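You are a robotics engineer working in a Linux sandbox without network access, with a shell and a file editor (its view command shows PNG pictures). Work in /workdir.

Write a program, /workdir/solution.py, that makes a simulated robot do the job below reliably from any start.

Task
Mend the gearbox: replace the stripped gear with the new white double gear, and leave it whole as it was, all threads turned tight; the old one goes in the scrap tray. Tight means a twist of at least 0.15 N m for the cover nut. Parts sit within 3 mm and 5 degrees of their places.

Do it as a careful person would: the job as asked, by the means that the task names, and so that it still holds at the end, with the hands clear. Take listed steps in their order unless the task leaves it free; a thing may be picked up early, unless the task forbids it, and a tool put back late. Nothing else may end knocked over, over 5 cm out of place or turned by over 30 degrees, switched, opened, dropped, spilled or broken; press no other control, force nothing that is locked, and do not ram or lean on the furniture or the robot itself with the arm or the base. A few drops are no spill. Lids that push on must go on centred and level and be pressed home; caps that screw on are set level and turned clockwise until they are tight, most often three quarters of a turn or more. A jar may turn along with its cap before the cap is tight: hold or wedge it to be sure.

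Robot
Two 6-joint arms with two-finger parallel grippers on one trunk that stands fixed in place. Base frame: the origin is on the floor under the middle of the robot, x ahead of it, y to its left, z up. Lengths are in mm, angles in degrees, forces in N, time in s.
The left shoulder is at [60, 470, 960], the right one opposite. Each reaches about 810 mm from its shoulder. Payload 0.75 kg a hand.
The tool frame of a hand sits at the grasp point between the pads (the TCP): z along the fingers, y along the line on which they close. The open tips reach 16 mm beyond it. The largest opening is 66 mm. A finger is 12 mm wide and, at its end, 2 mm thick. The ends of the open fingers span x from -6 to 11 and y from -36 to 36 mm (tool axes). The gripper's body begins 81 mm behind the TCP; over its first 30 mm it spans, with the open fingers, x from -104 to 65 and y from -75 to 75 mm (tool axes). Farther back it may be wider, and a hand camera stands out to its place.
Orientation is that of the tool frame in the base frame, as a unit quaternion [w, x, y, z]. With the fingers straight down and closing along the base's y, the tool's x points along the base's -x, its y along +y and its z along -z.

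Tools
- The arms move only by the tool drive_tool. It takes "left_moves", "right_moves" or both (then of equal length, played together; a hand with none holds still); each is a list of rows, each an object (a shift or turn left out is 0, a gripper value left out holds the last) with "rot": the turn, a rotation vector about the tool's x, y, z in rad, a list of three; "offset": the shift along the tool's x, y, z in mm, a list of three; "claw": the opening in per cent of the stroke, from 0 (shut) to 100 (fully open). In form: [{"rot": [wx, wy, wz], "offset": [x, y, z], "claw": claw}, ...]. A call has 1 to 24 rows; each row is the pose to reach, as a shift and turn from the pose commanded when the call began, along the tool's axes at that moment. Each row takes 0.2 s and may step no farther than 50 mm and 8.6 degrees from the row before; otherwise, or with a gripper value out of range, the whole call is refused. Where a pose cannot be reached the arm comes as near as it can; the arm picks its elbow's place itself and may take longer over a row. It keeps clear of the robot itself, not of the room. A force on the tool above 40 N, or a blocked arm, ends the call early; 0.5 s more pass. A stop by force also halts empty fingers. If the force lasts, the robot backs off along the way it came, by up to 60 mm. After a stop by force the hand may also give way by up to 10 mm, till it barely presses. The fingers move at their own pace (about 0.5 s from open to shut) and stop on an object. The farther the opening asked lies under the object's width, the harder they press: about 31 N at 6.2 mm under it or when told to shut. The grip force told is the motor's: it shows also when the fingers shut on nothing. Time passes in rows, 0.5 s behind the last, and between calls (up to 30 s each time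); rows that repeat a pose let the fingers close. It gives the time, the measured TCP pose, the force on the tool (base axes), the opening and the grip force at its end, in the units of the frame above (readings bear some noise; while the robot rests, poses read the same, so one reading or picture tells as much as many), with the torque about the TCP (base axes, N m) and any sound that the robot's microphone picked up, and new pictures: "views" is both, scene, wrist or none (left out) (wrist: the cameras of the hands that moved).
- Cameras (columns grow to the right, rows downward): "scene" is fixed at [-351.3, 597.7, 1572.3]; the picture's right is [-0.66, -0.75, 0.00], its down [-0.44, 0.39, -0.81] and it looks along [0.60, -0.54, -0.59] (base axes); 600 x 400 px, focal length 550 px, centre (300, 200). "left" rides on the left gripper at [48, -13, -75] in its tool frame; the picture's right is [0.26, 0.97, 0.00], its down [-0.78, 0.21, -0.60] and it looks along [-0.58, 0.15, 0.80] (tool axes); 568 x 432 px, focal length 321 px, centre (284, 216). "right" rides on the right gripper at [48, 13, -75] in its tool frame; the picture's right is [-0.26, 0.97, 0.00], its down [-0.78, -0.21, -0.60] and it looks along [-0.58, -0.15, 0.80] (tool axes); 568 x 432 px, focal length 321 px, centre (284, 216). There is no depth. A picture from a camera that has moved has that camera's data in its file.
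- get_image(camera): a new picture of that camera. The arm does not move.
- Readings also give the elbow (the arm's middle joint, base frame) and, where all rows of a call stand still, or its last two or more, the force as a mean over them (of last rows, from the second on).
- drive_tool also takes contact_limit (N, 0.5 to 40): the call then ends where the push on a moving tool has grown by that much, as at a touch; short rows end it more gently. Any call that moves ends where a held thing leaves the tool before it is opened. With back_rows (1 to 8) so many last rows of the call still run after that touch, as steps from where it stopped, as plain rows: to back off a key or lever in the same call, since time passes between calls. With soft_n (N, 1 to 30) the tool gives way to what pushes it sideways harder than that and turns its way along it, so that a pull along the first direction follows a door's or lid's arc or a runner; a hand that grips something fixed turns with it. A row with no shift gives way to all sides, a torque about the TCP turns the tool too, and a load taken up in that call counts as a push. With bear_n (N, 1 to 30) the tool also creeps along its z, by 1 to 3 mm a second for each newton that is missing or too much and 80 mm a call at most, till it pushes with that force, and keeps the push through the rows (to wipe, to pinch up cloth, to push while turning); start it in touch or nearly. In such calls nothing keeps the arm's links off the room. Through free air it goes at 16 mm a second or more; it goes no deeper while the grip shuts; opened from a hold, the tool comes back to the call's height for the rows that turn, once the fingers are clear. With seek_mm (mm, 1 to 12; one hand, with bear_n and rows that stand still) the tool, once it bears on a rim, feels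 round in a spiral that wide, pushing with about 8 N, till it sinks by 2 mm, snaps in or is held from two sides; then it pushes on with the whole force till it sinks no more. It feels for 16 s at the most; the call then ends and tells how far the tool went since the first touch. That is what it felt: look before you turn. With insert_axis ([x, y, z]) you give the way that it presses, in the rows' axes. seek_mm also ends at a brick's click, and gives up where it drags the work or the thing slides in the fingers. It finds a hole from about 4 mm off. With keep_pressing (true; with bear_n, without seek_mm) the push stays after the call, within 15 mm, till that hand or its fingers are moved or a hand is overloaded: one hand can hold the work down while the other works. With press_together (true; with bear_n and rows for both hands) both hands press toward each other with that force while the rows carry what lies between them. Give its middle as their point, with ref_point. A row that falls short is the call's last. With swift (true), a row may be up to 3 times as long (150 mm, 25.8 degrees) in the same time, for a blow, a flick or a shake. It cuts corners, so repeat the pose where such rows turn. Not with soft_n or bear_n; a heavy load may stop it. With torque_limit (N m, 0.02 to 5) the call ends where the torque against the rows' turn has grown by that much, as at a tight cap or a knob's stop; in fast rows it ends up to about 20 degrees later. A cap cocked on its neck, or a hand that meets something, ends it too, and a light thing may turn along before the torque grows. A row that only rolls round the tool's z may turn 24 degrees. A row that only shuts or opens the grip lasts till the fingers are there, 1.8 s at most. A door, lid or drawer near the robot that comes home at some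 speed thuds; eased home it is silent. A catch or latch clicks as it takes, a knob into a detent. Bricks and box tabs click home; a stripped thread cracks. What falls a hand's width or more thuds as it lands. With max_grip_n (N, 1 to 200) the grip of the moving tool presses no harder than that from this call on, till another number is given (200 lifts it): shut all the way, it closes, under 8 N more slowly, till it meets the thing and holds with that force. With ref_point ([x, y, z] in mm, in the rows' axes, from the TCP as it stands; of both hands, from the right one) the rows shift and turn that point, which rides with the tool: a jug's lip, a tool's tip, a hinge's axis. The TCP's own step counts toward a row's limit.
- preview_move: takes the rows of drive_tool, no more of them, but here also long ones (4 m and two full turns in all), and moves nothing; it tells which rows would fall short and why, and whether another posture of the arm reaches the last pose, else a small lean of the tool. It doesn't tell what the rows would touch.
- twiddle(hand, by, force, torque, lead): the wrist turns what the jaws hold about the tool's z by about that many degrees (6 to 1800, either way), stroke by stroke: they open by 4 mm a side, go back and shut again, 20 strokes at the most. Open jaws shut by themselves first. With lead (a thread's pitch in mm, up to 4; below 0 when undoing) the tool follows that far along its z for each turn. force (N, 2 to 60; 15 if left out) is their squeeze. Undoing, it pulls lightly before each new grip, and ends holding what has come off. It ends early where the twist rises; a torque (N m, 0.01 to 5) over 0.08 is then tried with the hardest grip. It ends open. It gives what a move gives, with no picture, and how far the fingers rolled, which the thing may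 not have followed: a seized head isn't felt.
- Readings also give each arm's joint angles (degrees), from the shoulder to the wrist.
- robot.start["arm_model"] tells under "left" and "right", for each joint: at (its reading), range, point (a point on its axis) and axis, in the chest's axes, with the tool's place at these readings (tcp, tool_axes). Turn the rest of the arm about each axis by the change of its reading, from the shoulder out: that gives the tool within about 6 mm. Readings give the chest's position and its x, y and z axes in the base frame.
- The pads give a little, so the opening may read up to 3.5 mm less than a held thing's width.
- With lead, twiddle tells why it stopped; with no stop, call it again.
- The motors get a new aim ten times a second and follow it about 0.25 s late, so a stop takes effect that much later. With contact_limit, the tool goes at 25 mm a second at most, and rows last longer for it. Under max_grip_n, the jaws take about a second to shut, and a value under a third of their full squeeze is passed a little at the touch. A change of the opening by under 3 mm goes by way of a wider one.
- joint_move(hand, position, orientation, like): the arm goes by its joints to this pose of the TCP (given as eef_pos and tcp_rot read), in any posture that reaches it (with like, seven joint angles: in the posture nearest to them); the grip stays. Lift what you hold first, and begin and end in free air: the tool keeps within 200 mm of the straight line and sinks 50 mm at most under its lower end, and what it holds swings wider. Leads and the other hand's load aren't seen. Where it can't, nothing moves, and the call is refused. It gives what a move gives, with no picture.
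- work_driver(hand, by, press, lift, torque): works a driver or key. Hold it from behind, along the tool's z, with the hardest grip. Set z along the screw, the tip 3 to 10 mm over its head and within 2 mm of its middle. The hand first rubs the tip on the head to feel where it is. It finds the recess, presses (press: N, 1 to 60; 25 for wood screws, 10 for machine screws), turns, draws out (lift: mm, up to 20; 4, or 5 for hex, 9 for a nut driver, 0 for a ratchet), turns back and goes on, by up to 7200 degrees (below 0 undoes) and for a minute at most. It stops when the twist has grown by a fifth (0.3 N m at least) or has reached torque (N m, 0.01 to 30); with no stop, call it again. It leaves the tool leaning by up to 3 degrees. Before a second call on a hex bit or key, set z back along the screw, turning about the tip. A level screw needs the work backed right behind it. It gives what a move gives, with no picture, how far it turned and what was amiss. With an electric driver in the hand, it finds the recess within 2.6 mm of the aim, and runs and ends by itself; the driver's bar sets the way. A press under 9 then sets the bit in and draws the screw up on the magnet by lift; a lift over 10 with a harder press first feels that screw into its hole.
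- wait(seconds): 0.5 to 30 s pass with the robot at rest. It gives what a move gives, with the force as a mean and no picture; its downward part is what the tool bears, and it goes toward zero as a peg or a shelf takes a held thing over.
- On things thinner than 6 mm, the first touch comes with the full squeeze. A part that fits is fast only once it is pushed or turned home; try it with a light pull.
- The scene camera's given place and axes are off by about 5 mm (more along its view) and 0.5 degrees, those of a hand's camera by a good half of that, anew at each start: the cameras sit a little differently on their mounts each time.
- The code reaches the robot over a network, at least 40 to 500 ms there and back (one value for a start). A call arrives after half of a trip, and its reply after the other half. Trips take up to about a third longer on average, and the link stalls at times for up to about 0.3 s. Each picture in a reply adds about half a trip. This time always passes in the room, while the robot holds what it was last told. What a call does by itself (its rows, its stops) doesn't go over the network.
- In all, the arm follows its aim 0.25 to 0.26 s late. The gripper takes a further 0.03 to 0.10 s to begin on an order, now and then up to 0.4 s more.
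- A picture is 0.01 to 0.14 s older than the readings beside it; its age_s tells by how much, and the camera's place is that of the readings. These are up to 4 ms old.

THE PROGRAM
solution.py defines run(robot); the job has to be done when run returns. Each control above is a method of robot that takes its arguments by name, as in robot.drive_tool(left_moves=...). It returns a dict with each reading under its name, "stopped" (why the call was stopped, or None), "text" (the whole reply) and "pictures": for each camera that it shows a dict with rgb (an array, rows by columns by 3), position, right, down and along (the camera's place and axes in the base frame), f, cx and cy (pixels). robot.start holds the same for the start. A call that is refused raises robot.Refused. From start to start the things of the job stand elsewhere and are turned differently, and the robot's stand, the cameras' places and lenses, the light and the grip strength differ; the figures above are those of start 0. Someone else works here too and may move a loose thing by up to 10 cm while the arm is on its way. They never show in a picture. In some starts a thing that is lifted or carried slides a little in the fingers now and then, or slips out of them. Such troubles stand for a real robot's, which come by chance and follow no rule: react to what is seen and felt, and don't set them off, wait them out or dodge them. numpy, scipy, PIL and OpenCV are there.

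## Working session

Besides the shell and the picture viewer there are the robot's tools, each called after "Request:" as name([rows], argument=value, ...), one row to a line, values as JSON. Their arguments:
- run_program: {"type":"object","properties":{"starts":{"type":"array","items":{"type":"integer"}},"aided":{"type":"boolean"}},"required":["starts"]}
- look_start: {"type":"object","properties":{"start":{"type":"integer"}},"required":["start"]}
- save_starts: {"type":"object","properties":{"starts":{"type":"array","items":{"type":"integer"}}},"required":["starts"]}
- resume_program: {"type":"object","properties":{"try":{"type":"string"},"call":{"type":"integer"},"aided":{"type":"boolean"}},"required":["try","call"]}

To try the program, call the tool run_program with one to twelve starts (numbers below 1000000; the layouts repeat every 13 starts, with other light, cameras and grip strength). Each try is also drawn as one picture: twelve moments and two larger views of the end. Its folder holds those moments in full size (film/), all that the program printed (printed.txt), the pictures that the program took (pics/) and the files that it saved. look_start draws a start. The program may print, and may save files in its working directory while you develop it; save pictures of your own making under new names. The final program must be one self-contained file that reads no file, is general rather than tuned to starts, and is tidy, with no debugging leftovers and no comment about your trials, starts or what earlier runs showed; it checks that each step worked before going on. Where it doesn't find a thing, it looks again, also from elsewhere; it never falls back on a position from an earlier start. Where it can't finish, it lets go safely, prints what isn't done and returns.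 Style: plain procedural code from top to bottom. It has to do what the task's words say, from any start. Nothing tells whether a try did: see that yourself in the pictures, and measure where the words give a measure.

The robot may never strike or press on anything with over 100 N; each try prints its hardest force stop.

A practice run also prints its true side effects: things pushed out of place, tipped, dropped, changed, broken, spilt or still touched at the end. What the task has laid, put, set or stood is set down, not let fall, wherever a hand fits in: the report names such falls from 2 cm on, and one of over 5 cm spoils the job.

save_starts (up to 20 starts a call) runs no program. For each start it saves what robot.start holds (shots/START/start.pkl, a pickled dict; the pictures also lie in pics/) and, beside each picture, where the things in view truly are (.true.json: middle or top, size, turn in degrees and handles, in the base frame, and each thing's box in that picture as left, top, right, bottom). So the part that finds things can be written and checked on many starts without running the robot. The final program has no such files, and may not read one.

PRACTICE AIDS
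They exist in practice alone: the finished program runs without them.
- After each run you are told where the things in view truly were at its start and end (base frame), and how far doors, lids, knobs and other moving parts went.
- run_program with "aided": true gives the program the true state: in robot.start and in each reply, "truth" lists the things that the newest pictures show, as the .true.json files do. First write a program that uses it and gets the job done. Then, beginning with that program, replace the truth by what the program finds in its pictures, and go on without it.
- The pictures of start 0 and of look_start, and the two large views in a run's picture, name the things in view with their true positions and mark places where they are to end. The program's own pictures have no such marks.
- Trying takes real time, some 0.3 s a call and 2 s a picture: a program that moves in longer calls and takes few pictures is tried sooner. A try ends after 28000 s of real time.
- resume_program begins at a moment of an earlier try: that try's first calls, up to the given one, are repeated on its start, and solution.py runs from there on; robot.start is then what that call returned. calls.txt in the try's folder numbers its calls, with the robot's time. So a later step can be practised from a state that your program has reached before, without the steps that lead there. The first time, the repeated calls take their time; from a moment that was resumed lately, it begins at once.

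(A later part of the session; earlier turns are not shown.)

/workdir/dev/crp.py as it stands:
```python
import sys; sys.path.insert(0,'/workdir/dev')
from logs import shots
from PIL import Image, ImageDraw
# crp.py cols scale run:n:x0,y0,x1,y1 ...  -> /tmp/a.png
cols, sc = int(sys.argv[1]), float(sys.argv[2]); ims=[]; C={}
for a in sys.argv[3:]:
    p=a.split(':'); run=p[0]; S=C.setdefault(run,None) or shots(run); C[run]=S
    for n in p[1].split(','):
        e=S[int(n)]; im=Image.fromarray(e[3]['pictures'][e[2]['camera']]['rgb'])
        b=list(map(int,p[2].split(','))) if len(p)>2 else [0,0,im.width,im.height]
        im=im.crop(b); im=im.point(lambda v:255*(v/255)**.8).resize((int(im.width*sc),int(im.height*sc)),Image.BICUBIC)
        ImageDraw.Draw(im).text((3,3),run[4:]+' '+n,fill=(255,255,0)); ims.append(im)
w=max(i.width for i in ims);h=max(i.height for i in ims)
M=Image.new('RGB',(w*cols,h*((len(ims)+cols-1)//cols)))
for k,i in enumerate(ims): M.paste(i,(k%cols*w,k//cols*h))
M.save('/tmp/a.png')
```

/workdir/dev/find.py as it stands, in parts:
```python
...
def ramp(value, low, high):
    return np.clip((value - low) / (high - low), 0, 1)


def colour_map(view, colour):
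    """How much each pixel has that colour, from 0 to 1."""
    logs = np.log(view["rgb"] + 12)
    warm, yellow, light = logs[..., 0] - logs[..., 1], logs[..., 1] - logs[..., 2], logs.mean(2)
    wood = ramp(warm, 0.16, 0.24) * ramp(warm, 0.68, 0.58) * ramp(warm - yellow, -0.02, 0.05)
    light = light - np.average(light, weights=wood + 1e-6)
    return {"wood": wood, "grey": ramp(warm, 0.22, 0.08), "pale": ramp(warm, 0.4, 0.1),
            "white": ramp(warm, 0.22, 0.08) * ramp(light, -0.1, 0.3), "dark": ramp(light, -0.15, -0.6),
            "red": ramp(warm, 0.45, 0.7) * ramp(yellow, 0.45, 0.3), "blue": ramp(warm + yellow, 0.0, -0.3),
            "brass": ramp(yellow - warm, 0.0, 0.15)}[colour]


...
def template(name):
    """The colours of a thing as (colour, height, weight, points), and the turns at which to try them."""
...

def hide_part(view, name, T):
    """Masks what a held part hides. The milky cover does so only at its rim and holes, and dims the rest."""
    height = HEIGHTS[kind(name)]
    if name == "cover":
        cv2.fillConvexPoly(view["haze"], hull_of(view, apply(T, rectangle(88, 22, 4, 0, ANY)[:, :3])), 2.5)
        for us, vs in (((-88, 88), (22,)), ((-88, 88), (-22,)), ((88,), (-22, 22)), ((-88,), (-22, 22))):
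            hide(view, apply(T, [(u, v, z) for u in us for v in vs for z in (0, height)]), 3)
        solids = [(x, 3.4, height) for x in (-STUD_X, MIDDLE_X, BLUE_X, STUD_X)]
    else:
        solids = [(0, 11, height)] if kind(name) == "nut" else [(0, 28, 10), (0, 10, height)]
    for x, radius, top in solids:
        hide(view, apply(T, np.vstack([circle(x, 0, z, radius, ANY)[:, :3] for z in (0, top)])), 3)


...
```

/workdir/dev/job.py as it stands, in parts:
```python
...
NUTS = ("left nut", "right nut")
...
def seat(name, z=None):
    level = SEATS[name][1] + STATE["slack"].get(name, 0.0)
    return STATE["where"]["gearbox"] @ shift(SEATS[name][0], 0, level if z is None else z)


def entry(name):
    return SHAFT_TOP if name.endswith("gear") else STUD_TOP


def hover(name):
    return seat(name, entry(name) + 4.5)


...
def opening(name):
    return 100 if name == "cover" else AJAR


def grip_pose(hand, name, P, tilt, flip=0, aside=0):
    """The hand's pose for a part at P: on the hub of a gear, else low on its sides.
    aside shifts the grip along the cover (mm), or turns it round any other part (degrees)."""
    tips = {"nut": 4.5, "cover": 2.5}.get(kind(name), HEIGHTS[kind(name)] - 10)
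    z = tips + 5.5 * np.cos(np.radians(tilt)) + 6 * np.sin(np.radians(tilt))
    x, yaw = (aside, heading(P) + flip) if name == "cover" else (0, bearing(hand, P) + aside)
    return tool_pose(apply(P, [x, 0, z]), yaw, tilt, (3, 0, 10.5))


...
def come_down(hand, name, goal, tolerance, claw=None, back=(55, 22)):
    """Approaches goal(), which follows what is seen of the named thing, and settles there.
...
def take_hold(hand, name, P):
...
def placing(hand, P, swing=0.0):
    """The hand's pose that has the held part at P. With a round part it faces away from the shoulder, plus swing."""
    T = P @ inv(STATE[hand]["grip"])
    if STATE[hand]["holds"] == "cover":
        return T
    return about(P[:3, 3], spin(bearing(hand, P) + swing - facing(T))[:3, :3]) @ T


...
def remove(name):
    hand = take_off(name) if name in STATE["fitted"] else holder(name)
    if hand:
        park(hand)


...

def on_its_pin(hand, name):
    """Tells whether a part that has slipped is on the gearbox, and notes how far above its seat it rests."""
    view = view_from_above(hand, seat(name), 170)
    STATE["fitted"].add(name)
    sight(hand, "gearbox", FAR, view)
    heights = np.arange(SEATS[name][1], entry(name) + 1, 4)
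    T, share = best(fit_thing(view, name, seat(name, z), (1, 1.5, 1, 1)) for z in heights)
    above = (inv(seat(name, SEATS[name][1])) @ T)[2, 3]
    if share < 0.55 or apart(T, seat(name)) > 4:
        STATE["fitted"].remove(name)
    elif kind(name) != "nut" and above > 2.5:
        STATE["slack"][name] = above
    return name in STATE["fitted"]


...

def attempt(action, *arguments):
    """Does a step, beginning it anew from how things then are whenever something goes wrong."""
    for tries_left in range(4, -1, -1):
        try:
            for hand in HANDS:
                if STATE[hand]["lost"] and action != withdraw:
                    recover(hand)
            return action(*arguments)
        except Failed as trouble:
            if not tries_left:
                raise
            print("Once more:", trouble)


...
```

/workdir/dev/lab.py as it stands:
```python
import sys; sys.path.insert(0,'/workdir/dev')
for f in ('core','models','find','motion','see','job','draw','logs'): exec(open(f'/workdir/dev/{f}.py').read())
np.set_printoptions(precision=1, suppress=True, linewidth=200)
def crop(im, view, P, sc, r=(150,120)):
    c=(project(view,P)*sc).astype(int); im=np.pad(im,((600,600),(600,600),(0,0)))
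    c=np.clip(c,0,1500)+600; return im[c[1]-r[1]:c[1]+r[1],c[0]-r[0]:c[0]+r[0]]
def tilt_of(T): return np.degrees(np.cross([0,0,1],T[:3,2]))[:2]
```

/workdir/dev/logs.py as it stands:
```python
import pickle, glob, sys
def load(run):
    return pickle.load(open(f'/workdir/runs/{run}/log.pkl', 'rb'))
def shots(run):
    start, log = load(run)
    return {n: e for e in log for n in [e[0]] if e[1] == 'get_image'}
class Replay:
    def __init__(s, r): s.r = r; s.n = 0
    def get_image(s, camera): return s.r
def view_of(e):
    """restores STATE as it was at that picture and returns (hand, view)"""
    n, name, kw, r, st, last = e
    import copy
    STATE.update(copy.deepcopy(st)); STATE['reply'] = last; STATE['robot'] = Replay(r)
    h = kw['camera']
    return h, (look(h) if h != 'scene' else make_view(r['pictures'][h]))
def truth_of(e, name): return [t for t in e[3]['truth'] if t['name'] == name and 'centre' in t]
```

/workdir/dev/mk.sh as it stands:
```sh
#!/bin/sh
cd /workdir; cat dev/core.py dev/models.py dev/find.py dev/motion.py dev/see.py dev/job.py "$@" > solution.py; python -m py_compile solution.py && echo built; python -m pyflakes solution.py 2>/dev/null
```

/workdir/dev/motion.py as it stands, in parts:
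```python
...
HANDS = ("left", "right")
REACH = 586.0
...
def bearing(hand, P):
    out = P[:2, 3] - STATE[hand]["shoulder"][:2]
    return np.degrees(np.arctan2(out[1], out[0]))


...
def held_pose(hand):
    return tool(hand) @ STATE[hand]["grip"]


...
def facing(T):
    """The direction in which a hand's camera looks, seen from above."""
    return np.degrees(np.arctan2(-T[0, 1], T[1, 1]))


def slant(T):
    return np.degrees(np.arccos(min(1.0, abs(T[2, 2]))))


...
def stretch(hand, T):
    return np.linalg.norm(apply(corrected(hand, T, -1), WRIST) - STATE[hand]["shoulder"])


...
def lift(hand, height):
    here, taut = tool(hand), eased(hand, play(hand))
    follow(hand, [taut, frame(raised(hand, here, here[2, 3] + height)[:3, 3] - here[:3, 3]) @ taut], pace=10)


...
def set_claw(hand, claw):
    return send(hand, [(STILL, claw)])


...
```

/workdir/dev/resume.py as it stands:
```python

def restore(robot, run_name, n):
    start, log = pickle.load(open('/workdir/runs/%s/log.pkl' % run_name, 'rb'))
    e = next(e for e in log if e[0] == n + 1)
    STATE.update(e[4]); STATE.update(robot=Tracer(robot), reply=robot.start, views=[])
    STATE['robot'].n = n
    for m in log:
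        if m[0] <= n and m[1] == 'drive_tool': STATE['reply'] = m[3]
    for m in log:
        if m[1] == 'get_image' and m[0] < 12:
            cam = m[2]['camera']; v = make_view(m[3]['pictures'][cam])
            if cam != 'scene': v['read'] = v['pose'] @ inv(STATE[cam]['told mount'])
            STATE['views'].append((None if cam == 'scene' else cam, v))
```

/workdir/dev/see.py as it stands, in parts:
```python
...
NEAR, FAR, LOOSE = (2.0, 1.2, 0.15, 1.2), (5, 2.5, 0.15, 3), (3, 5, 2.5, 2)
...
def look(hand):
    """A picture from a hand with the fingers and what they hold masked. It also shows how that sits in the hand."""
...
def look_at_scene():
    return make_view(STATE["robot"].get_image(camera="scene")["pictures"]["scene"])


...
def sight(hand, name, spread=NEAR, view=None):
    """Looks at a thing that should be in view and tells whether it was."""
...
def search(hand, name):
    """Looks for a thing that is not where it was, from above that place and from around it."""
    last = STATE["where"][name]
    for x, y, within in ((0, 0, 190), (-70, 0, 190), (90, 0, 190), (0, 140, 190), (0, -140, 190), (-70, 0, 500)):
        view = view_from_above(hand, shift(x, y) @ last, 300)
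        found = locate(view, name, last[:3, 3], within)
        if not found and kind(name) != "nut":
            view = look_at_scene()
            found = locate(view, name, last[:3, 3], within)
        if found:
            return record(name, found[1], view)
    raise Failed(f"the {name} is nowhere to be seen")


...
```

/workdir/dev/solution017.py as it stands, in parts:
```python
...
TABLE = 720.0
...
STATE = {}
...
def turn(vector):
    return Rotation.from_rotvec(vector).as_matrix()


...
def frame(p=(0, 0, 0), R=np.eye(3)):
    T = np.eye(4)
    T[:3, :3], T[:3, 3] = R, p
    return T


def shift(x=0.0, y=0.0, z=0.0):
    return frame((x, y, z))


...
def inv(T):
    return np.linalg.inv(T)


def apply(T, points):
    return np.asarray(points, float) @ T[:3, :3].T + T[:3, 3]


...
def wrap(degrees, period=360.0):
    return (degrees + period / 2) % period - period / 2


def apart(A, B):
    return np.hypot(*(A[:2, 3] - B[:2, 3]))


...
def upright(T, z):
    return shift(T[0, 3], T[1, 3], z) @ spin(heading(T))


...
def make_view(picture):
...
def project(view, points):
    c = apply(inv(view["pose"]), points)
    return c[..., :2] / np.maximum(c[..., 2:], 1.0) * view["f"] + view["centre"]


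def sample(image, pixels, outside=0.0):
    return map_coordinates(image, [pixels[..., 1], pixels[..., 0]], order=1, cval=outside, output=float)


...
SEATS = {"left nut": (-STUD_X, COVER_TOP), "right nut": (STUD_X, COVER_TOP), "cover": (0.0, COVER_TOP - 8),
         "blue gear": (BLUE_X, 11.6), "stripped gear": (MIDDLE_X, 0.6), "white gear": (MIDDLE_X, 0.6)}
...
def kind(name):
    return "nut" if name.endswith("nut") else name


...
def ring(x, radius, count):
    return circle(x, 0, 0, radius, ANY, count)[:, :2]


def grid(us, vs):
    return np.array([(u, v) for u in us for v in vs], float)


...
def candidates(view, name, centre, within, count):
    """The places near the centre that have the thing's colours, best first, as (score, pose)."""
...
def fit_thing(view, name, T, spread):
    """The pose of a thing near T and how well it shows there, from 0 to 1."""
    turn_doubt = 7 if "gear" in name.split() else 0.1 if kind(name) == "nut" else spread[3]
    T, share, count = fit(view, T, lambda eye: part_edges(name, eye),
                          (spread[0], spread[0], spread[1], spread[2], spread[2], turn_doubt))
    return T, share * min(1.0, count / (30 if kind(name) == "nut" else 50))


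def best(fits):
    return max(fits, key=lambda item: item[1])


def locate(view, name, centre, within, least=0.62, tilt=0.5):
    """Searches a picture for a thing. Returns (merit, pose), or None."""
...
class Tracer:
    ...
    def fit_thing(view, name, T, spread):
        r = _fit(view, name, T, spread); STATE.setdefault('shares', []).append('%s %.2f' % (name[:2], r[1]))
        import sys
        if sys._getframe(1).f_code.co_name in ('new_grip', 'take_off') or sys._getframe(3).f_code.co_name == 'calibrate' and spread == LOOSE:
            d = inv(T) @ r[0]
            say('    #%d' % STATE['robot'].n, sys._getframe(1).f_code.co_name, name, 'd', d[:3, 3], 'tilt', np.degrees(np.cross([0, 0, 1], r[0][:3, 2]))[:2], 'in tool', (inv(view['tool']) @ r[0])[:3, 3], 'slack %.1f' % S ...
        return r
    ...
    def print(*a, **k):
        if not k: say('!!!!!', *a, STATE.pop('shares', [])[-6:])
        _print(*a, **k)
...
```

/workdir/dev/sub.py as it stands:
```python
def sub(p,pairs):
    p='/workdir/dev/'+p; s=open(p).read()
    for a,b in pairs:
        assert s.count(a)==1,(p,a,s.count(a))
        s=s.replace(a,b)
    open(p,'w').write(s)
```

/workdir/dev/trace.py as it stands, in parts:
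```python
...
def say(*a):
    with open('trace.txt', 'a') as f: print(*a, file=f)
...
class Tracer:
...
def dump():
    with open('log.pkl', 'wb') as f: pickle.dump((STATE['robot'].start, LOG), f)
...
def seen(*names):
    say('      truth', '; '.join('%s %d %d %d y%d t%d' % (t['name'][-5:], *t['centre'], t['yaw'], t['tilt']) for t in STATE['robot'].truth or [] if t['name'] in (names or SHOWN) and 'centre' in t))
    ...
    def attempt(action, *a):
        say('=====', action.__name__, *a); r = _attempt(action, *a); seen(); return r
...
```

```bash
cd /workdir/dev; cat > /tmp/t.py <<'EOF'
exec(open('/workdir/dev/lab.py').read())
import time
S=shots('020_start58')
def perched(view, name):
    tip = seat(name, entry(name) - 2)
    tilts = [np.radians([x, y, 0]) for x, y in grid(*[np.arange(-45, 46, 15)] * 2) if np.hypot(x, y) < 50]
    fits = sorted((fit_thing(view, name, tip @ frame(R=turn(tilt)), (4, 4, 5, 3)) for tilt in tilts), key=lambda f:-f[1])
    print([round(f[1],2) for f in fits[:8]])
    return best(fit_thing(view, name, T, (2, 3, 3, 3)) for T, _ in fits[:5])
for n in (183,185,188,163):
    h,view=view_of(S[n]); t=time.time()
    T,share=perched(view,'blue gear'); box=STATE['where']['gearbox']
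    print(n,share,(inv(seat('blue gear',entry('blue gear')))@T)[:3,3],slant(T),np.degrees(np.arctan2(T[1,2],T[0,2])),apply(T,[0,0,12]),truth_of(S[n],'blue gear')[0]['centre'],box[:3,3],time.time()-t)
EOF
python /tmp/t.py
```

```text
[np.float64(0.77), np.float64(0.7), np.float64(0.65), np.float64(0.47), np.float64(0.43), np.float64(0.42), np.float64(0.42), np.float64(0.41)]
183 0.7668130746268453 [-0.8  1.3 -6. ] 35.98119989413764 53.99207941734623 [403.1 -11.1 810.3] [397.0, -7.0, 814.0] [394.5  14.1 764.6] 1.559704065322876
[np.float64(0.81), np.float64(0.76), np.float64(0.76), np.float64(0.69), np.float64(0.52), np.float64(0.5), np.float64(0.49), np.float64(0.49)]
185 0.8119838909341265 [-0.1  1.8 -5.1] 36.0943185923137 53.4447252595385 [404.1 -12.1 810.2] [397.0, -7.0, 814.0] [394.8  13.8 763.7] 1.431535005569458
[np.float64(0.79), np.float64(0.78), np.float64(0.77), np.float64(0.76), np.float64(0.58), np.float64(0.51), np.float64(0.51), np.float64(0.49)]
188 0.7988930562903328 [-0.2  4.1 -8.5] 36.006690186852886 53.97241372621287 [406.3 -11.7 806.8] [397.0, -7.0, 814.0] [394.8  13.8 763.7] 1.4033935070037842
[np.float64(0.53), np.float64(0.39), np.float64(0.39), np.float64(0.38), np.float64(0.37), np.float64(0.37), np.float64(0.37), np.float64(0.37)]
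163 0.8404041091105133 [  0.1   0.2 -20. ] 2.483230527865446 -105.68137577814088 [397.6 -18.1 798.4] [393.0, -13.0, 799.0] [394.4  14.3 764.3] 1.4593603610992432
```

```bash
cd /workdir/dev; cat > /tmp/e.py <<'EOF'
from sub import sub
s=open('job.py').read()
a=s.index('def on_its_pin'); b=s.index('def attempt')
new='''def find_on_gearbox(hand, name):
    """The pose in the gearbox's frame of a part that has slipped down its pin or perches on top of it, or None."""
    view = view_from_above(hand, seat(name), 170)
    sight(hand, "gearbox", FAR, view)
    guesses = [seat(name, z) for z in np.arange(SEATS[name][1], entry(name) + 1, 4)]
    fits = [fit_thing(view, name, P, (1, 1.5, 1, 1)) for P in guesses]
    if best(fits)[1] < 0.7:
        angles = np.radians(np.arange(-45, 46, 15)) if name.endswith("gear") else (0,)
        guesses = [guesses[-1] @ frame(R=turn([x, y, 0])) for x, y in grid(angles, angles) if np.hypot(x, y) < 0.9]
        fits += [fit_thing(view, name, P, (4, 4, 5, 3)) for P in guesses]
    T, share = best(fits)
    return inv(STATE["where"]["gearbox"]) @ T if share > 0.6 else None


def grasp_askew(name, lie):
    """Takes hold of a part that perches on the gearbox, with the pads as flat on its sides as the arms allow."""
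    def pose(hand, *grip):
        return grip_pose(hand, name, STATE["where"]["gearbox"] @ lie, *grip)

    def misfit(option):
        T = pose(*option)
        x, y, _ = (inv(T) @ STATE["where"]["gearbox"] @ lie)[:3, 2]
        swing = abs(wrap(facing(T) - bearing(option[0], T)))
        return 3 * abs(y) + abs(x) + swing / 400 + 9 * (swing > 150 or stretch(option[0], T) > REACH)

    ways = [(0, 0), (180, 0)] if name == "cover" else [(0, aside) for aside in range(-150, 151, 10)]
    choice = min(((hand, tilt, *way) for hand in HANDS for tilt in range(-20, 41, 5) for way in ways), key=misfit)
    come_down(choice[0], "gearbox", lambda: pose(*choice), (2, 2.2), opening(name))
    take_hold(choice[0], name, STATE["where"]["gearbox"] @ lie)
    return choice[0]


def recover(hand):
    """Finds the part that has slipped out of the hand: on the table, back on its pin, or askew on top of that."""
    name, last = STATE[hand]["lost"]
    lift(hand, 30)
    lie = find_on_gearbox(hand, name) if apart(last, seat(name)) < 30 else None
    if lie is None:
        STATE["where"][name] = last
        search(hand, name)
    elif slant(lie) < 6 and apart(lie, shift(SEATS[name][0])) < 4:
        STATE["fitted"].add(name)
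        if kind(name) != "nut" and lie[2, 3] > SEATS[name][1] + 2.5:
            STATE["slack"][name] = lie[2, 3] - SEATS[name][1]
    else:
        taker = grasp_askew(name, lie)
        STATE[hand]["lost"] = None
        lift(taker, 35)
        look(taker)
    STATE[hand]["lost"] = None


'''
open('job.py','w').write(s[:a]+new+s[b:])
sub('job.py',[('6 * np.sin(np.radians(tilt))','6 * np.sin(np.radians(abs(tilt)))')])
sub('see.py',[('''        if not found and kind(name) != "nut":
            view = look_at_scene()
            found = locate(view, name, last[:3, 3], within)
''','''        hint = not found and kind(name) != "nut" and locate(look_at_scene(), name, last[:3, 3], within)
        if hint:
            view = view_from_above(hand, hint[1], 300)
            found = locate(view, name, hint[1][:3, 3], 120)
''')])
EOF
PYTHONPATH=. python /tmp/e.py
cat > /tmp/t.py <<'EOF'
exec(open('/workdir/dev/lab.py').read())
import re,glob
# false positives: pictures of the gearbox from above with parts absent
res={}
for run in ['020_start%d'%s for s in (49,57,59,62,63,65)]:
    S=shots(run); L=open('/workdir/runs/%s/trace.txt'%run).read().split('\n')
    ns=[int(re.match(r'\s*#(\d+)',L[i+1]).group(1)) for i,l in enumerate(L[:-1]) if ('lift<let_go' in l or 'travel<come_down' in l or 'lift<leave_nut' in l) and re.match(r'\s*#\d+ gearbox',L[i+1])]
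    for n in ns:
        h,view=view_of(S[n])
        if STATE[h]['holds']: continue
        view_from_above=lambda *a:view
        for name in SEATS:
            if name in STATE['fitted'] or (name in('white gear','stripped gear') and {'white gear','stripped gear'}&STATE['fitted']): continue
            if name.endswith('gear') and 'cover' in STATE['fitted'] or name=='stripped gear': continue
            if kind(name)=='nut' and 'cover' not in STATE['fitted']: continue
            guesses=[seat(name,z) for z in np.arange(SEATS[name][1],entry(name)+1,4)]
            a=best(fit_thing(view,name,P,(1,1.5,1,1)) for P in guesses)[1]
            angles = np.radians(np.arange(-45, 46, 15)) if name.endswith("gear") else (0,)
            b=best(fit_thing(view,name,guesses[-1]@frame(R=turn([x,y,0])),(4,4,5,3)) for x,y in grid(angles,angles) if np.hypot(x,y)<.9)[1]
            res.setdefault(kind(name),[]).append((round(float(a),2),round(float(b),2)))
for k,v in res.items(): print(k,len(v),'upright',sorted(x[0] for x in v)[-5:],'askew',sorted(x[1] for x in v)[-5:])
EOF
python /tmp/t.py
```

```text
nut 49 upright [0.25, 0.27, 0.28, 0.28, 0.33] askew [0.28, 0.33, 0.34, 0.34, 0.35]
cover 24 upright [0.59, 0.6, 0.63, 0.64, 0.65] askew [0.53, 0.53, 0.58, 0.6, 0.65]
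blue gear 12 upright [0.25, 0.26, 0.26, 0.33, 0.44] askew [0.37, 0.5, 0.67, 0.7, 0.82]
```

```bash
cd /workdir/dev; cat > /tmp/t.py <<'EOF'
exec(open('/workdir/dev/lab.py').read())
import re,glob
for run in ['020_start%d'%s for s in (49,57,59,62,63,65,60,61)]:
    S=shots(run); L=open('/workdir/runs/%s/trace.txt'%run).read().split('\n')
    ns=[int(re.match(r'\s*#(\d+)',L[i+1]).group(1)) for i,l in enumerate(L[:-1]) if ('lift<let_go' in l or 'travel<come_down' in l or 'lift<leave_nut' in l) and re.match(r'\s*#\d+ gearbox',L[i+1])]
    for n in ns:
        h,view=view_of(S[n]); name='blue gear'
        if STATE[h]['holds'] or name in STATE['fitted']: continue
        P=seat(name,40); angles = np.radians(np.arange(-45, 46, 15))
        T,b=best(fit_thing(view,name,P@frame(R=turn([x,y,0])),(4,4,5,3)) for x,y in grid(angles,angles) if np.hypot(x,y)<.9)
        if b>.45: print(run,n,round(b,2),(inv(P)@T)[:3,3],round(slant(T)))
EOF
python /tmp/t.py
```

```text
020_start49 287 0.7 [-0.   0.3  0.3] 59
020_start59 186 0.81 [-1.  -2.1 -3.4] 21
020_start62 169 0.5 [-6.2 -5.5 12.9] 47
020_start63 184 0.67 [ 2.1 -6.3 -6.1] 49
```

```bash
cd /workdir/dev; python crp.py 2 1 020_start49:287 020_start59:186 020_start63:184 020_start62:169
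```

```text
(no output)
```

View /tmp/a.png

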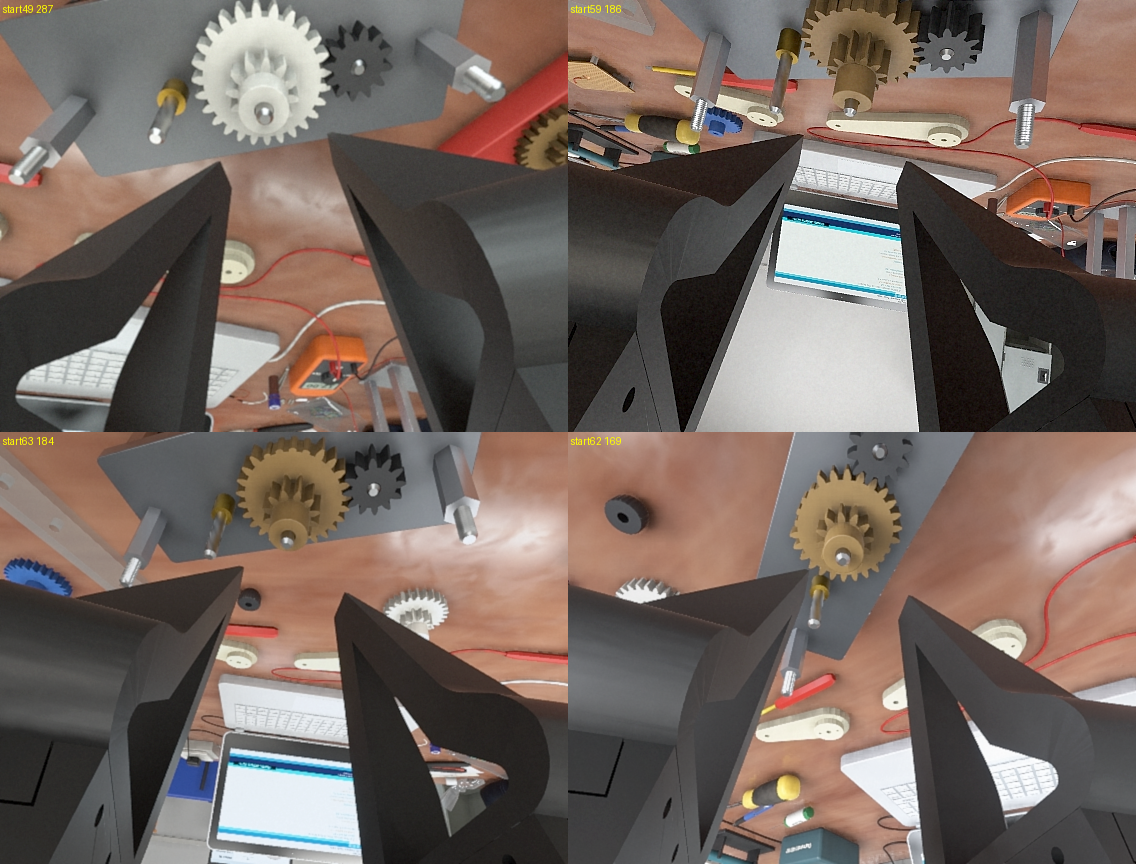

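```bash
cd /workdir/dev; cat > /tmp/e.py <<'EOF'
from sub import sub
sub('find.py',[('''def hide_part(''','''def has_its_colour(view, name, T):
    colour, z, _, points = template(name)[0][0]
    pixels = project(view, apply(T, np.insert(points, 2, z - TABLE, axis=1)))
    return np.average(sample(colour_map(view, colour), pixels), weights=sample(view["free"], pixels) + 1e-6) > 0.3


def hide_part(''')])
sub('job.py',[('''@ T if share > 0.6 else None''','''@ T if share > 0.6 and has_its_colour(view, name, T) else None''')])
EOF
PYTHONPATH=. python /tmp/e.py
cat > /tmp/t.py <<'EOF'
exec(open('/workdir/dev/lab.py').read())
import re,glob
def col(view,name,T):
    colour, z, _, points = template(name)[0][0]
    pixels = project(view, apply(T, np.insert(points, 2, z - TABLE, axis=1)))
    return np.average(sample(colour_map(view, colour), pixels), weights=sample(view["free"], pixels) + 1e-6)
res={}
for run in ['020_start%d'%s for s in (49,51,57,58,59,62,63,65,60,61,64,66)]:
    S=shots(run); L=open('/workdir/runs/%s/trace.txt'%run).read().split('\n')
    ns=[int(re.match(r'\s*#(\d+)',L[i+1]).group(1)) for i,l in enumerate(L[:-1]) if ('lift<let_go' in l or 'travel<come_down' in l or 'lift<leave_nut' in l) and re.match(r'\s*#\d+ gearbox',L[i+1])]
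    for n in ns[:16]:
        h,view=view_of(S[n])
        if STATE[h]['holds']: continue
        for name in SEATS:
            f=STATE['fitted']
            if name.endswith('gear') and ('cover' in f or name!='blue gear' and 'blue gear' in f): continue
            if name=='cover' and set(NUTS)&f: continue
            res.setdefault((kind(name),name in f),[]).append(round(float(col(view,name,seat(name,None if name in f else entry(name)))),2))
for k,v in sorted(res.items()): print(k,len(v),sorted(v)[:6],sorted(v)[-6:])
EOF
python /tmp/t.py
```

```text
('blue gear', False) 24 [0.0, 0.0, 0.0, 0.0, 0.03, 0.03] [0.16, 0.16, 0.19, 0.27, 0.27, 1.0]
('blue gear', True) 24 [1.0, 1.0, 1.0, 1.0, 1.0, 1.0] [1.0, 1.0, 1.0, 1.0, 1.0, 1.0]
('cover', False) 48 [0.25, 0.3, 0.32, 0.34, 0.35, 0.36] [0.74, 0.75, 0.76, 0.77, 0.83, 0.88]
('cover', True) 23 [1.0, 1.0, 1.0, 1.0, 1.0, 1.0] [1.0, 1.0, 1.0, 1.0, 1.0, 1.0]
('nut', False) 181 [0.0, 0.0, 0.0, 0.0, 0.0, 0.0] [1.0, 1.0, 1.0, 1.0, 1.0, 1.0]
('nut', True) 87 [0.0, 0.0, 0.0, 0.0, 0.0, 0.0] [0.96, 1.0, 1.0, 1.0, 1.0, 1.0]
('stripped gear', False) 12 [0.0, 0.0, 0.02, 0.03, 0.03, 0.09] [0.1, 0.16, 0.16, 0.17, 0.18, 0.25]
('stripped gear', True) 12 [0.67, 0.7, 0.76, 0.79, 0.91, 0.94] [0.95, 0.98, 0.99, 0.99, 1.0, 1.0]
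('white gear', False) 12 [0.0, 0.01, 0.04, 0.05, 0.08, 0.08] [0.14, 0.14, 0.18, 0.19, 0.23, 0.62]
('white gear', True) 12 [1.0, 1.0, 1.0, 1.0, 1.0, 1.0] [1.0, 1.0, 1.0, 1.0, 1.0, 1.0]
```

```bash
cd /workdir/dev; sed -i 's/+ 1e-6) > 0.3$/+ 1e-6) > 0.5/' find.py; sed -i 's/    return np.average(sample(colour_map/    if sample(view["free"], pixels).mean()<.7: return 9\n    return np.average(sample(colour_map/; s/for name in SEATS:/for name in NUTS:/' /tmp/t.py; sed -i 's/^for k,v in sorted(res.items()): print.*/for k,v in sorted(res.items()): v=[x for x in v if x<9]; print(k,len(v),sorted(v)[:8],sorted(v)[-6:])/' /tmp/t.py; python /tmp/t.py
cat > ex14.py <<'EOF'

def run(robot):
    restore(robot, '020_start58', 177)
    hand, name = 'right', 'blue gear'
    random = np.random.default_rng(1)
    try:
        take_hold(hand, name, seat(name)); STATE['fitted'].remove(name); STATE['slack'].pop(name, None)
        lift(hand, 45); look(hand)
        for up, dx, dy, tx, ty in ((3, 1, 0, 0, 0), (8, 0, 2.5, 0, 0), (4, -2.5, -1, 0, 0), (20, 2, 2, 0, 0), (5, 0, -3, 0, 0), (10, 4, 0, 0, 0)):
            say('===== DROP', up, dx, dy)
            hand = attempt(fetch, name, lambda: hover(name))
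            come_down(hand, 'gearbox', lambda: placing(hand, seat(name, entry(name) + up) @ shift(dx, dy)), (0.8, 2.5), back=(42, 18))
            STATE[hand].update(holds=None, lost=(name, upright(held_pose(hand), TABLE)))
            set_claw(hand, 32); look(hand); seen('blue gear')
            attempt(lambda: None)
            if name in STATE['fitted']: attempt(take_off, name)
    except Failed as e: say('!!!!! END', e)
    finally: dump()
EOF
./mk.sh /workdir/dev/trace.py /workdir/dev/resume.py /workdir/dev/ex14.py
```

```text
('nut', False) 77 [0.0, 0.0, 0.0, 0.0, 0.0, 0.0, 0.0, 0.0] [0.55, 0.66, 0.71, 0.74, 0.76, 0.8]
('nut', True) 73 [0.06, 0.08, 0.13, 0.13, 0.16, 0.18, 0.19, 0.19] [0.96, 1.0, 1.0, 1.0, 1.0, 1.0]
built
```

```bash
cd /workdir/dev; cat > /tmp/t.py <<'EOF'
exec(open('/workdir/dev/lab.py').read())
import re,glob
for run in ['020_start%d'%s for s in (49,51,57,58,59,62,63,65,60,61,64,66)]:
    S=shots(run); out=[]
    for n,e in S.items():
        if e[2]['camera']=='scene' or len(out)>=7: continue
        st=e[4]
        names=[k for k in NUTS if k in st['where'] and k not in st['fitted']]
        if not names: continue
        h=e[2]['camera']; pic=e[3]['pictures'][h]; v=make_view(pic)
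        for name in names:
            P=st['where'][name]; px=project(v,apply(P,[0,0,8]))
            d=np.linalg.norm(P[:3,3]-v['pose'][:3,3])
            if not(60<px[0]<500 and 40<px[1]<300 and 200<d<380): continue
            h,view=view_of(e)
            if sample(view['free'],project(view,np.c_[ring(0,22,12),np.full(12,8)]+P[:3,3])).min()<.9: continue
            c=candidates(view,name,P[:3,3],190,4); r=[(i,s) for i,(s,G) in enumerate(c) if apart(G,P)<15]
            f=locate(view,name,P[:3,3],190)
            out.append('%s%s'%('%d:%.2f'%r[0] if r else '--', ' ok' if f and apart(f[1],P)<15 else ' WRONG' if f else ' MISS'))
    print(run,' | '.join(out))
EOF
python /tmp/t.py
```

```text
020_start49 -- MISS | -- MISS | -- MISS | 0:0.80 ok | 0:0.80 ok | -- MISS
020_start51 0:0.94 ok | 1:0.55 ok | 2:0.54 ok | -- MISS
020_start57 0:0.85 ok | 0:0.88 ok | -- MISS | -- MISS | -- MISS | -- MISS | -- MISS
020_start58 0:0.92 ok | 0:0.90 MISS | 0:0.75 ok | 0:0.81 ok | 0:0.78 ok | 0:0.82 ok | 0:0.81 ok
020_start59 0:0.64 ok | 0:0.67 ok | 0:0.62 ok | 0:0.68 ok | 0:0.74 ok | 0:0.75 ok | 0:0.75 ok
020_start62 1:0.68 ok | -- MISS | -- MISS | 0:0.81 ok | 0:0.80 ok | -- MISS
020_start63 0:0.70 ok | 0:0.61 ok | 0:0.62 ok | 0:0.66 ok | 1:0.77 ok | 1:0.79 ok | 1:0.95 ok | 0:0.96 ok
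020_start65 
020_start60 0:0.78 ok | 0:0.84 ok | 0:0.86 ok | 0:0.83 ok
020_start61 0:0.82 ok | 0:0.82 ok | 1:0.80 ok | 0:0.83 ok | -- MISS | -- MISS | 3:0.58 ok
020_start64 0:0.95 ok | 0:0.96 ok | 0:0.89 MISS | -- MISS | -- MISS | 0:0.90 MISS | -- MISS
020_start66 -- MISS | -- MISS | -- MISS | -- MISS | -- MISS | -- MISS | -- MISS
```

```bash
cd /workdir/dev; cat > /tmp/t.py <<'EOF'
exec(open('/workdir/dev/lab.py').read())
from PIL import Image, ImageDraw
ims=[]
for run in ['020_start%d'%s for s in (49,51,57,58,62,61,64,66)]:
    S=shots(run); out=[]
    for n,e in S.items():
        if e[2]['camera']=='scene' or len(out)>=1+(run[-2:]=='64'): continue
        st=e[4]
        names=[k for k in NUTS if k in st['where'] and k not in st['fitted']]
        if not names: continue
        h=e[2]['camera']; pic=e[3]['pictures'][h]; v=make_view(pic)
        for name in names:
            P=st['where'][name]; px=project(v,apply(P,[0,0,8]))
            d=np.linalg.norm(P[:3,3]-v['pose'][:3,3])
            if not(60<px[0]<500 and 40<px[1]<300 and 200<d<380): continue
            h,view=view_of(e)
            if sample(view['free'],project(view,np.c_[ring(0,22,12),np.full(12,8)]+P[:3,3])).min()<.9: continue
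            f=locate(view,name,P[:3,3],190)
            if f: continue
            im=Image.fromarray(pic['rgb']); D=ImageDraw.Draw(im); q=project(view,apply(P,[0,0,8])); D.ellipse([*(q-22),*(q+22)],outline='lime')
            for s,G in candidates(view,name,P[:3,3],190,4):
                q=project(view,apply(G,[0,0,8])); D.text(q,'x%.2f %.2f'%(s,fit_thing(view,name,G,(3,4,.5,3))[1]),fill='yellow')
            D.text((3,3),run+' %d'%n,fill='yellow'); ims.append(im); out.append(1)
M=Image.new('RGB',(568*3,432*3))
for k,i in enumerate(ims[:9]): M.paste(i,(k%3*568,k//3*432))
M.save('/tmp/a.png')
EOF
python /tmp/t.py
```

```text
(no output)
```

View /tmp/a.png

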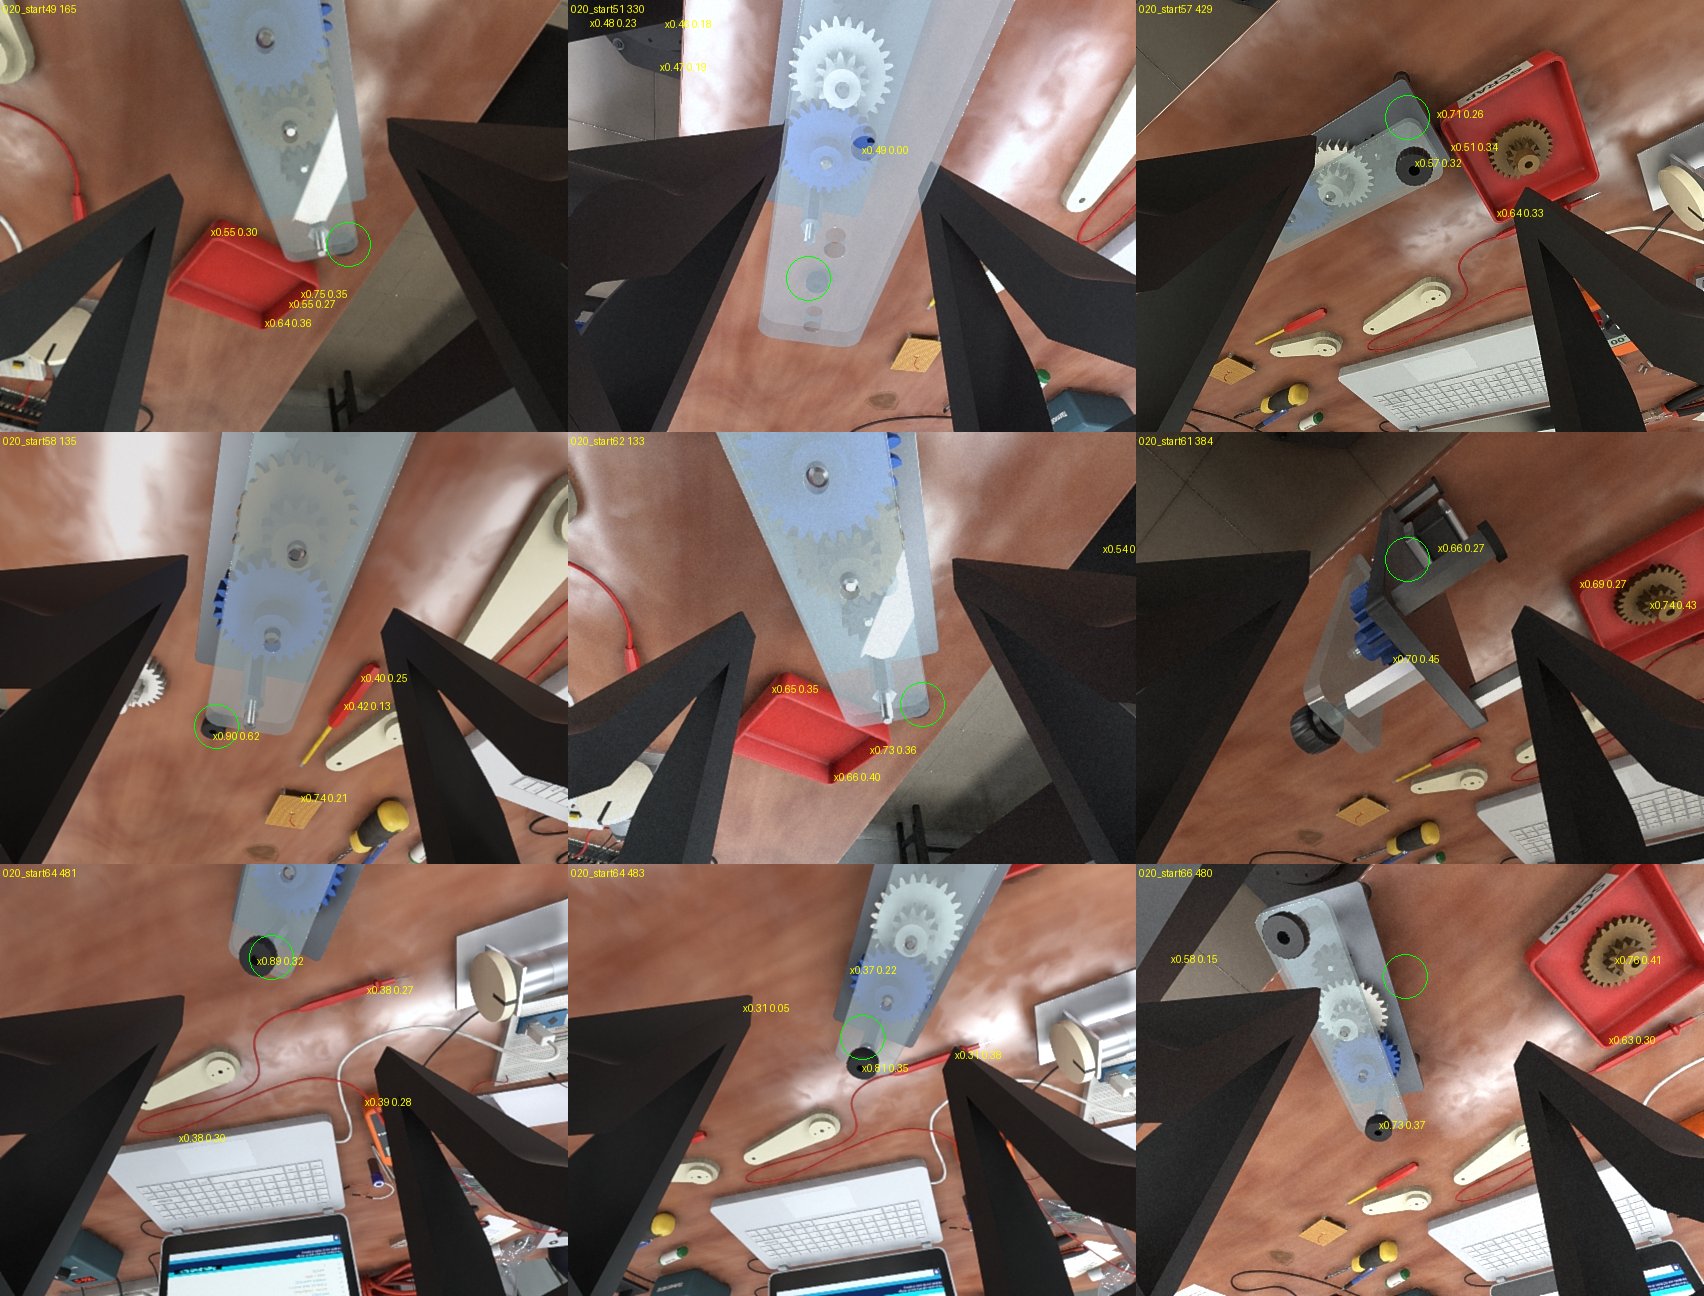

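```bash
cd /workdir/dev; cat > /tmp/e.py <<'EOF'
from sub import sub
sub('find.py',[('''            "white": ramp(warm, 0.22, 0.08) * ramp(light, -0.1, 0.3), "dark": ramp(light, -0.15, -0.6),
''','''            "white": ramp(warm, 0.22, 0.08) * ramp(light, -0.1, 0.3),
            "dark": ramp(warm, 0.45, 0.25) * ramp(light, -0.15, -0.6),
''')])
sub('job.py',[('''    return inv(STATE["where"]["gearbox"]) @ T if share > 0.6 and has_its_colour(view, name, T) else None''',
'''    is_there = share > 0.6 and (kind(name) == "nut" or has_its_colour(view, name, T))
    return inv(STATE["where"]["gearbox"]) @ T if is_there else None''')])
EOF
PYTHONPATH=. python /tmp/e.py; ./mk.sh /workdir/dev/trace.py /workdir/dev/resume.py /workdir/dev/ex14.py
```

```text
built
```

Request:
resume_program(try="020_start58", call=177, aided=true)

```text
start 58: the program crashed; ended at 308 s after 1 calls; force stops 0; side effects: gb wheel is still touched; picture: runs/023_start58/film.png
truly, at the start (base frame, mm): gearbox frame middle [390.0, 20.0, 769.0], turned -84.0 degrees; pinion middle [385.0, 63.0, 772.0], turned -84.0 degrees; white double gear middle [319.0, -145.0, 737.0], turned 126.0 degrees; blue gear middle [393.0, -12.0, 789.0], turned -84.0 degrees; gearbox cover middle [390.0, 20.0, 806.0], turned -84.0 degrees; cover nut middle [381.0, 95.0, 817.0], turned -84.0 degrees; cover nut middle [398.0, -56.0, 817.0], turned -84.0 degrees; stripped gear middle [390.0, 26.0, 783.0], turned -84.0 degrees; scrap tray top [379.0, 215.0, 724.0], turned -77.0 degrees; scrap tray middle [379.0, 215.0, 734.0], turned -77.0 degrees; insulated screwdriver middle [494.0, -133.0, 726.0], turned 180.0 degrees; test probe middle [504.0, 240.0, 726.0], turned -90.0 degrees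; short link middle [539.0, -141.0, 728.0], turned -110.0 degrees; long link middle [547.0, 30.0, 728.0], turned -82.0 degrees
truly, at the end (base frame, mm): gearbox frame middle [389.0, 19.0, 769.0], turned -83.0 degrees; pinion middle [383.0, 62.0, 772.0], turned -83.0 degrees; white double gear middle [319.0, -145.0, 737.0], turned 126.0 degrees; blue gear middle [393.0, -13.0, 799.0], turned -80.0 degrees; gearbox cover middle [353.0, 402.0, 724.0], turned -53.0 degrees; cover nut middle [284.0, 169.0, 727.0], turned -99.0 degrees; cover nut middle [396.0, -174.0, 727.0], turned -125.0 degrees; stripped gear middle [389.0, 25.0, 783.0], turned -83.0 degrees; scrap tray top [379.0, 215.0, 724.0], turned -77.0 degrees; insulated screwdriver middle [494.0, -133.0, 726.0], turned 180.0 degrees; long link middle [547.0, 30.0, 728.0], turned -82.0 degrees; short link middle [539.0, -141.0, 728.0], turned -110.0 degrees; red meter lead middle [590.0, 85.0, 726.0]; scrap tray middle [379.0, 215.0, 734.0], turned -77.0 degrees; test probe middle [504.0, 240.0, 726.0], turned -90.0 degrees; space bar middle [726.0, 31.0, 739.0], slid to -0.0 (shut 0.0, open 2.0)
truly, parts that move: printed wheel turns from 0 (shut) to 360 (open) degrees: 0 at the start, 0 to 0 on the way, 0 at the end; space bar slides from 0 (shut) to 2 (open) mm: -0 at the start, -0 to -0 on the way, -0 at the end
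Traceback (most recent call last):
  File "solution.py", line 1685, in run
    take_hold(hand, name, seat(name)); STATE['fitted'].remove(name); STATE['slack'].pop(name, None)
                                       ~~~~~~~~~~~~~~~~~~~~~~^^^^^^
KeyError: 'blue gear'
```

```bash
cd /workdir/dev; python - <<'EOF'
from sub import sub
sub('ex14.py',[('''        take_hold(hand, name, seat(name)); STATE['fitted'].remove(name); STATE['slack'].pop(name, None)
        lift(hand, 45); look(hand)
''','''        try: lift(hand, 29); look(hand); set_claw(hand, 0); lift(hand, 5)
        except Failed as e: say('!!!!! first', e)
        attempt(lambda: None)
        if name in STATE['fitted']: attempt(take_off, name)
''')])
EOF
./mk.sh /workdir/dev/trace.py /workdir/dev/resume.py /workdir/dev/ex14.py
```

```text
built
```

Request:
resume_program(try="020_start58", call=177, aided=true)

```text
start 58: the program ran to its end; ended at 409 s after 75 calls; force stops 0; side effects: none; picture: runs/024_start58/film.png
truly, at the start (base frame, mm): gearbox frame middle [390.0, 20.0, 769.0], turned -84.0 degrees; pinion middle [385.0, 63.0, 772.0], turned -84.0 degrees; white double gear middle [319.0, -145.0, 737.0], turned 126.0 degrees; blue gear middle [393.0, -12.0, 789.0], turned -84.0 degrees; gearbox cover middle [390.0, 20.0, 806.0], turned -84.0 degrees; cover nut middle [381.0, 95.0, 817.0], turned -84.0 degrees; cover nut middle [398.0, -56.0, 817.0], turned -84.0 degrees; stripped gear middle [390.0, 26.0, 783.0], turned -84.0 degrees; scrap tray top [379.0, 215.0, 724.0], turned -77.0 degrees; scrap tray middle [379.0, 215.0, 734.0], turned -77.0 degrees; insulated screwdriver middle [494.0, -133.0, 726.0], turned 180.0 degrees; test probe middle [504.0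, 240.0, 726.0], turned -90.0 degrees; short link middle [539.0, -141.0, 728.0], turned -110.0 degrees; long link middle [547.0, 30.0, 728.0], turned -82.0 degrees
truly, at the end (base frame, mm): gearbox frame middle [389.0, 19.0, 769.0], turned -83.0 degrees; pinion middle [383.0, 62.0, 772.0], turned -83.0 degrees; white double gear middle [319.0, -145.0, 737.0], turned 126.0 degrees; blue gear middle [391.0, -17.0, 815.0], turned -83.0 degrees; gearbox cover middle [353.0, 402.0, 724.0], turned -53.0 degrees; cover nut middle [284.0, 169.0, 727.0], turned -99.0 degrees; cover nut middle [396.0, -174.0, 727.0], turned -125.0 degrees; stripped gear middle [389.0, 25.0, 783.0], turned -83.0 degrees; scrap tray top [379.0, 215.0, 724.0], turned -77.0 degrees; insulated screwdriver middle [494.0, -133.0, 726.0], turned 180.0 degrees; long link middle [547.0, 30.0, 728.0], turned -82.0 degrees; short link middle [539.0, -141.0, 728.0], turned -110.0 degrees; scrap tray middle [379.0, 215.0, 734.0], turned -77.0 degrees; printed wheel middle [522.0, 348.0, 760.0], turned to 0.0 degrees (shut 0.0, open 360.0); speed knob middle [509.0, 482.0, 752.0], turned to 0.0 degrees (shut 0.0, open 270.0); red meter lead middle [590.0, 85.0, 726.0]
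truly, parts that move: space bar slides from 0 (shut) to 2 (open) mm: -0 at the start, -0 to -0 on the way, -0 at the end; printed wheel turns from 0 (shut) to 360 (open) degrees: 0 at the start, 0 to 0 on the way, 0 at the end; speed knob turns from 0 (shut) to 270 (open) degrees: 0 at the start, 0 to 0 on the way, 0 at the end
Once more: the gearbox is not where it was
Once more: the gearbox is not where it was
Once more: the gearbox is not where it was
Once more: the gearbox is not where it was
```

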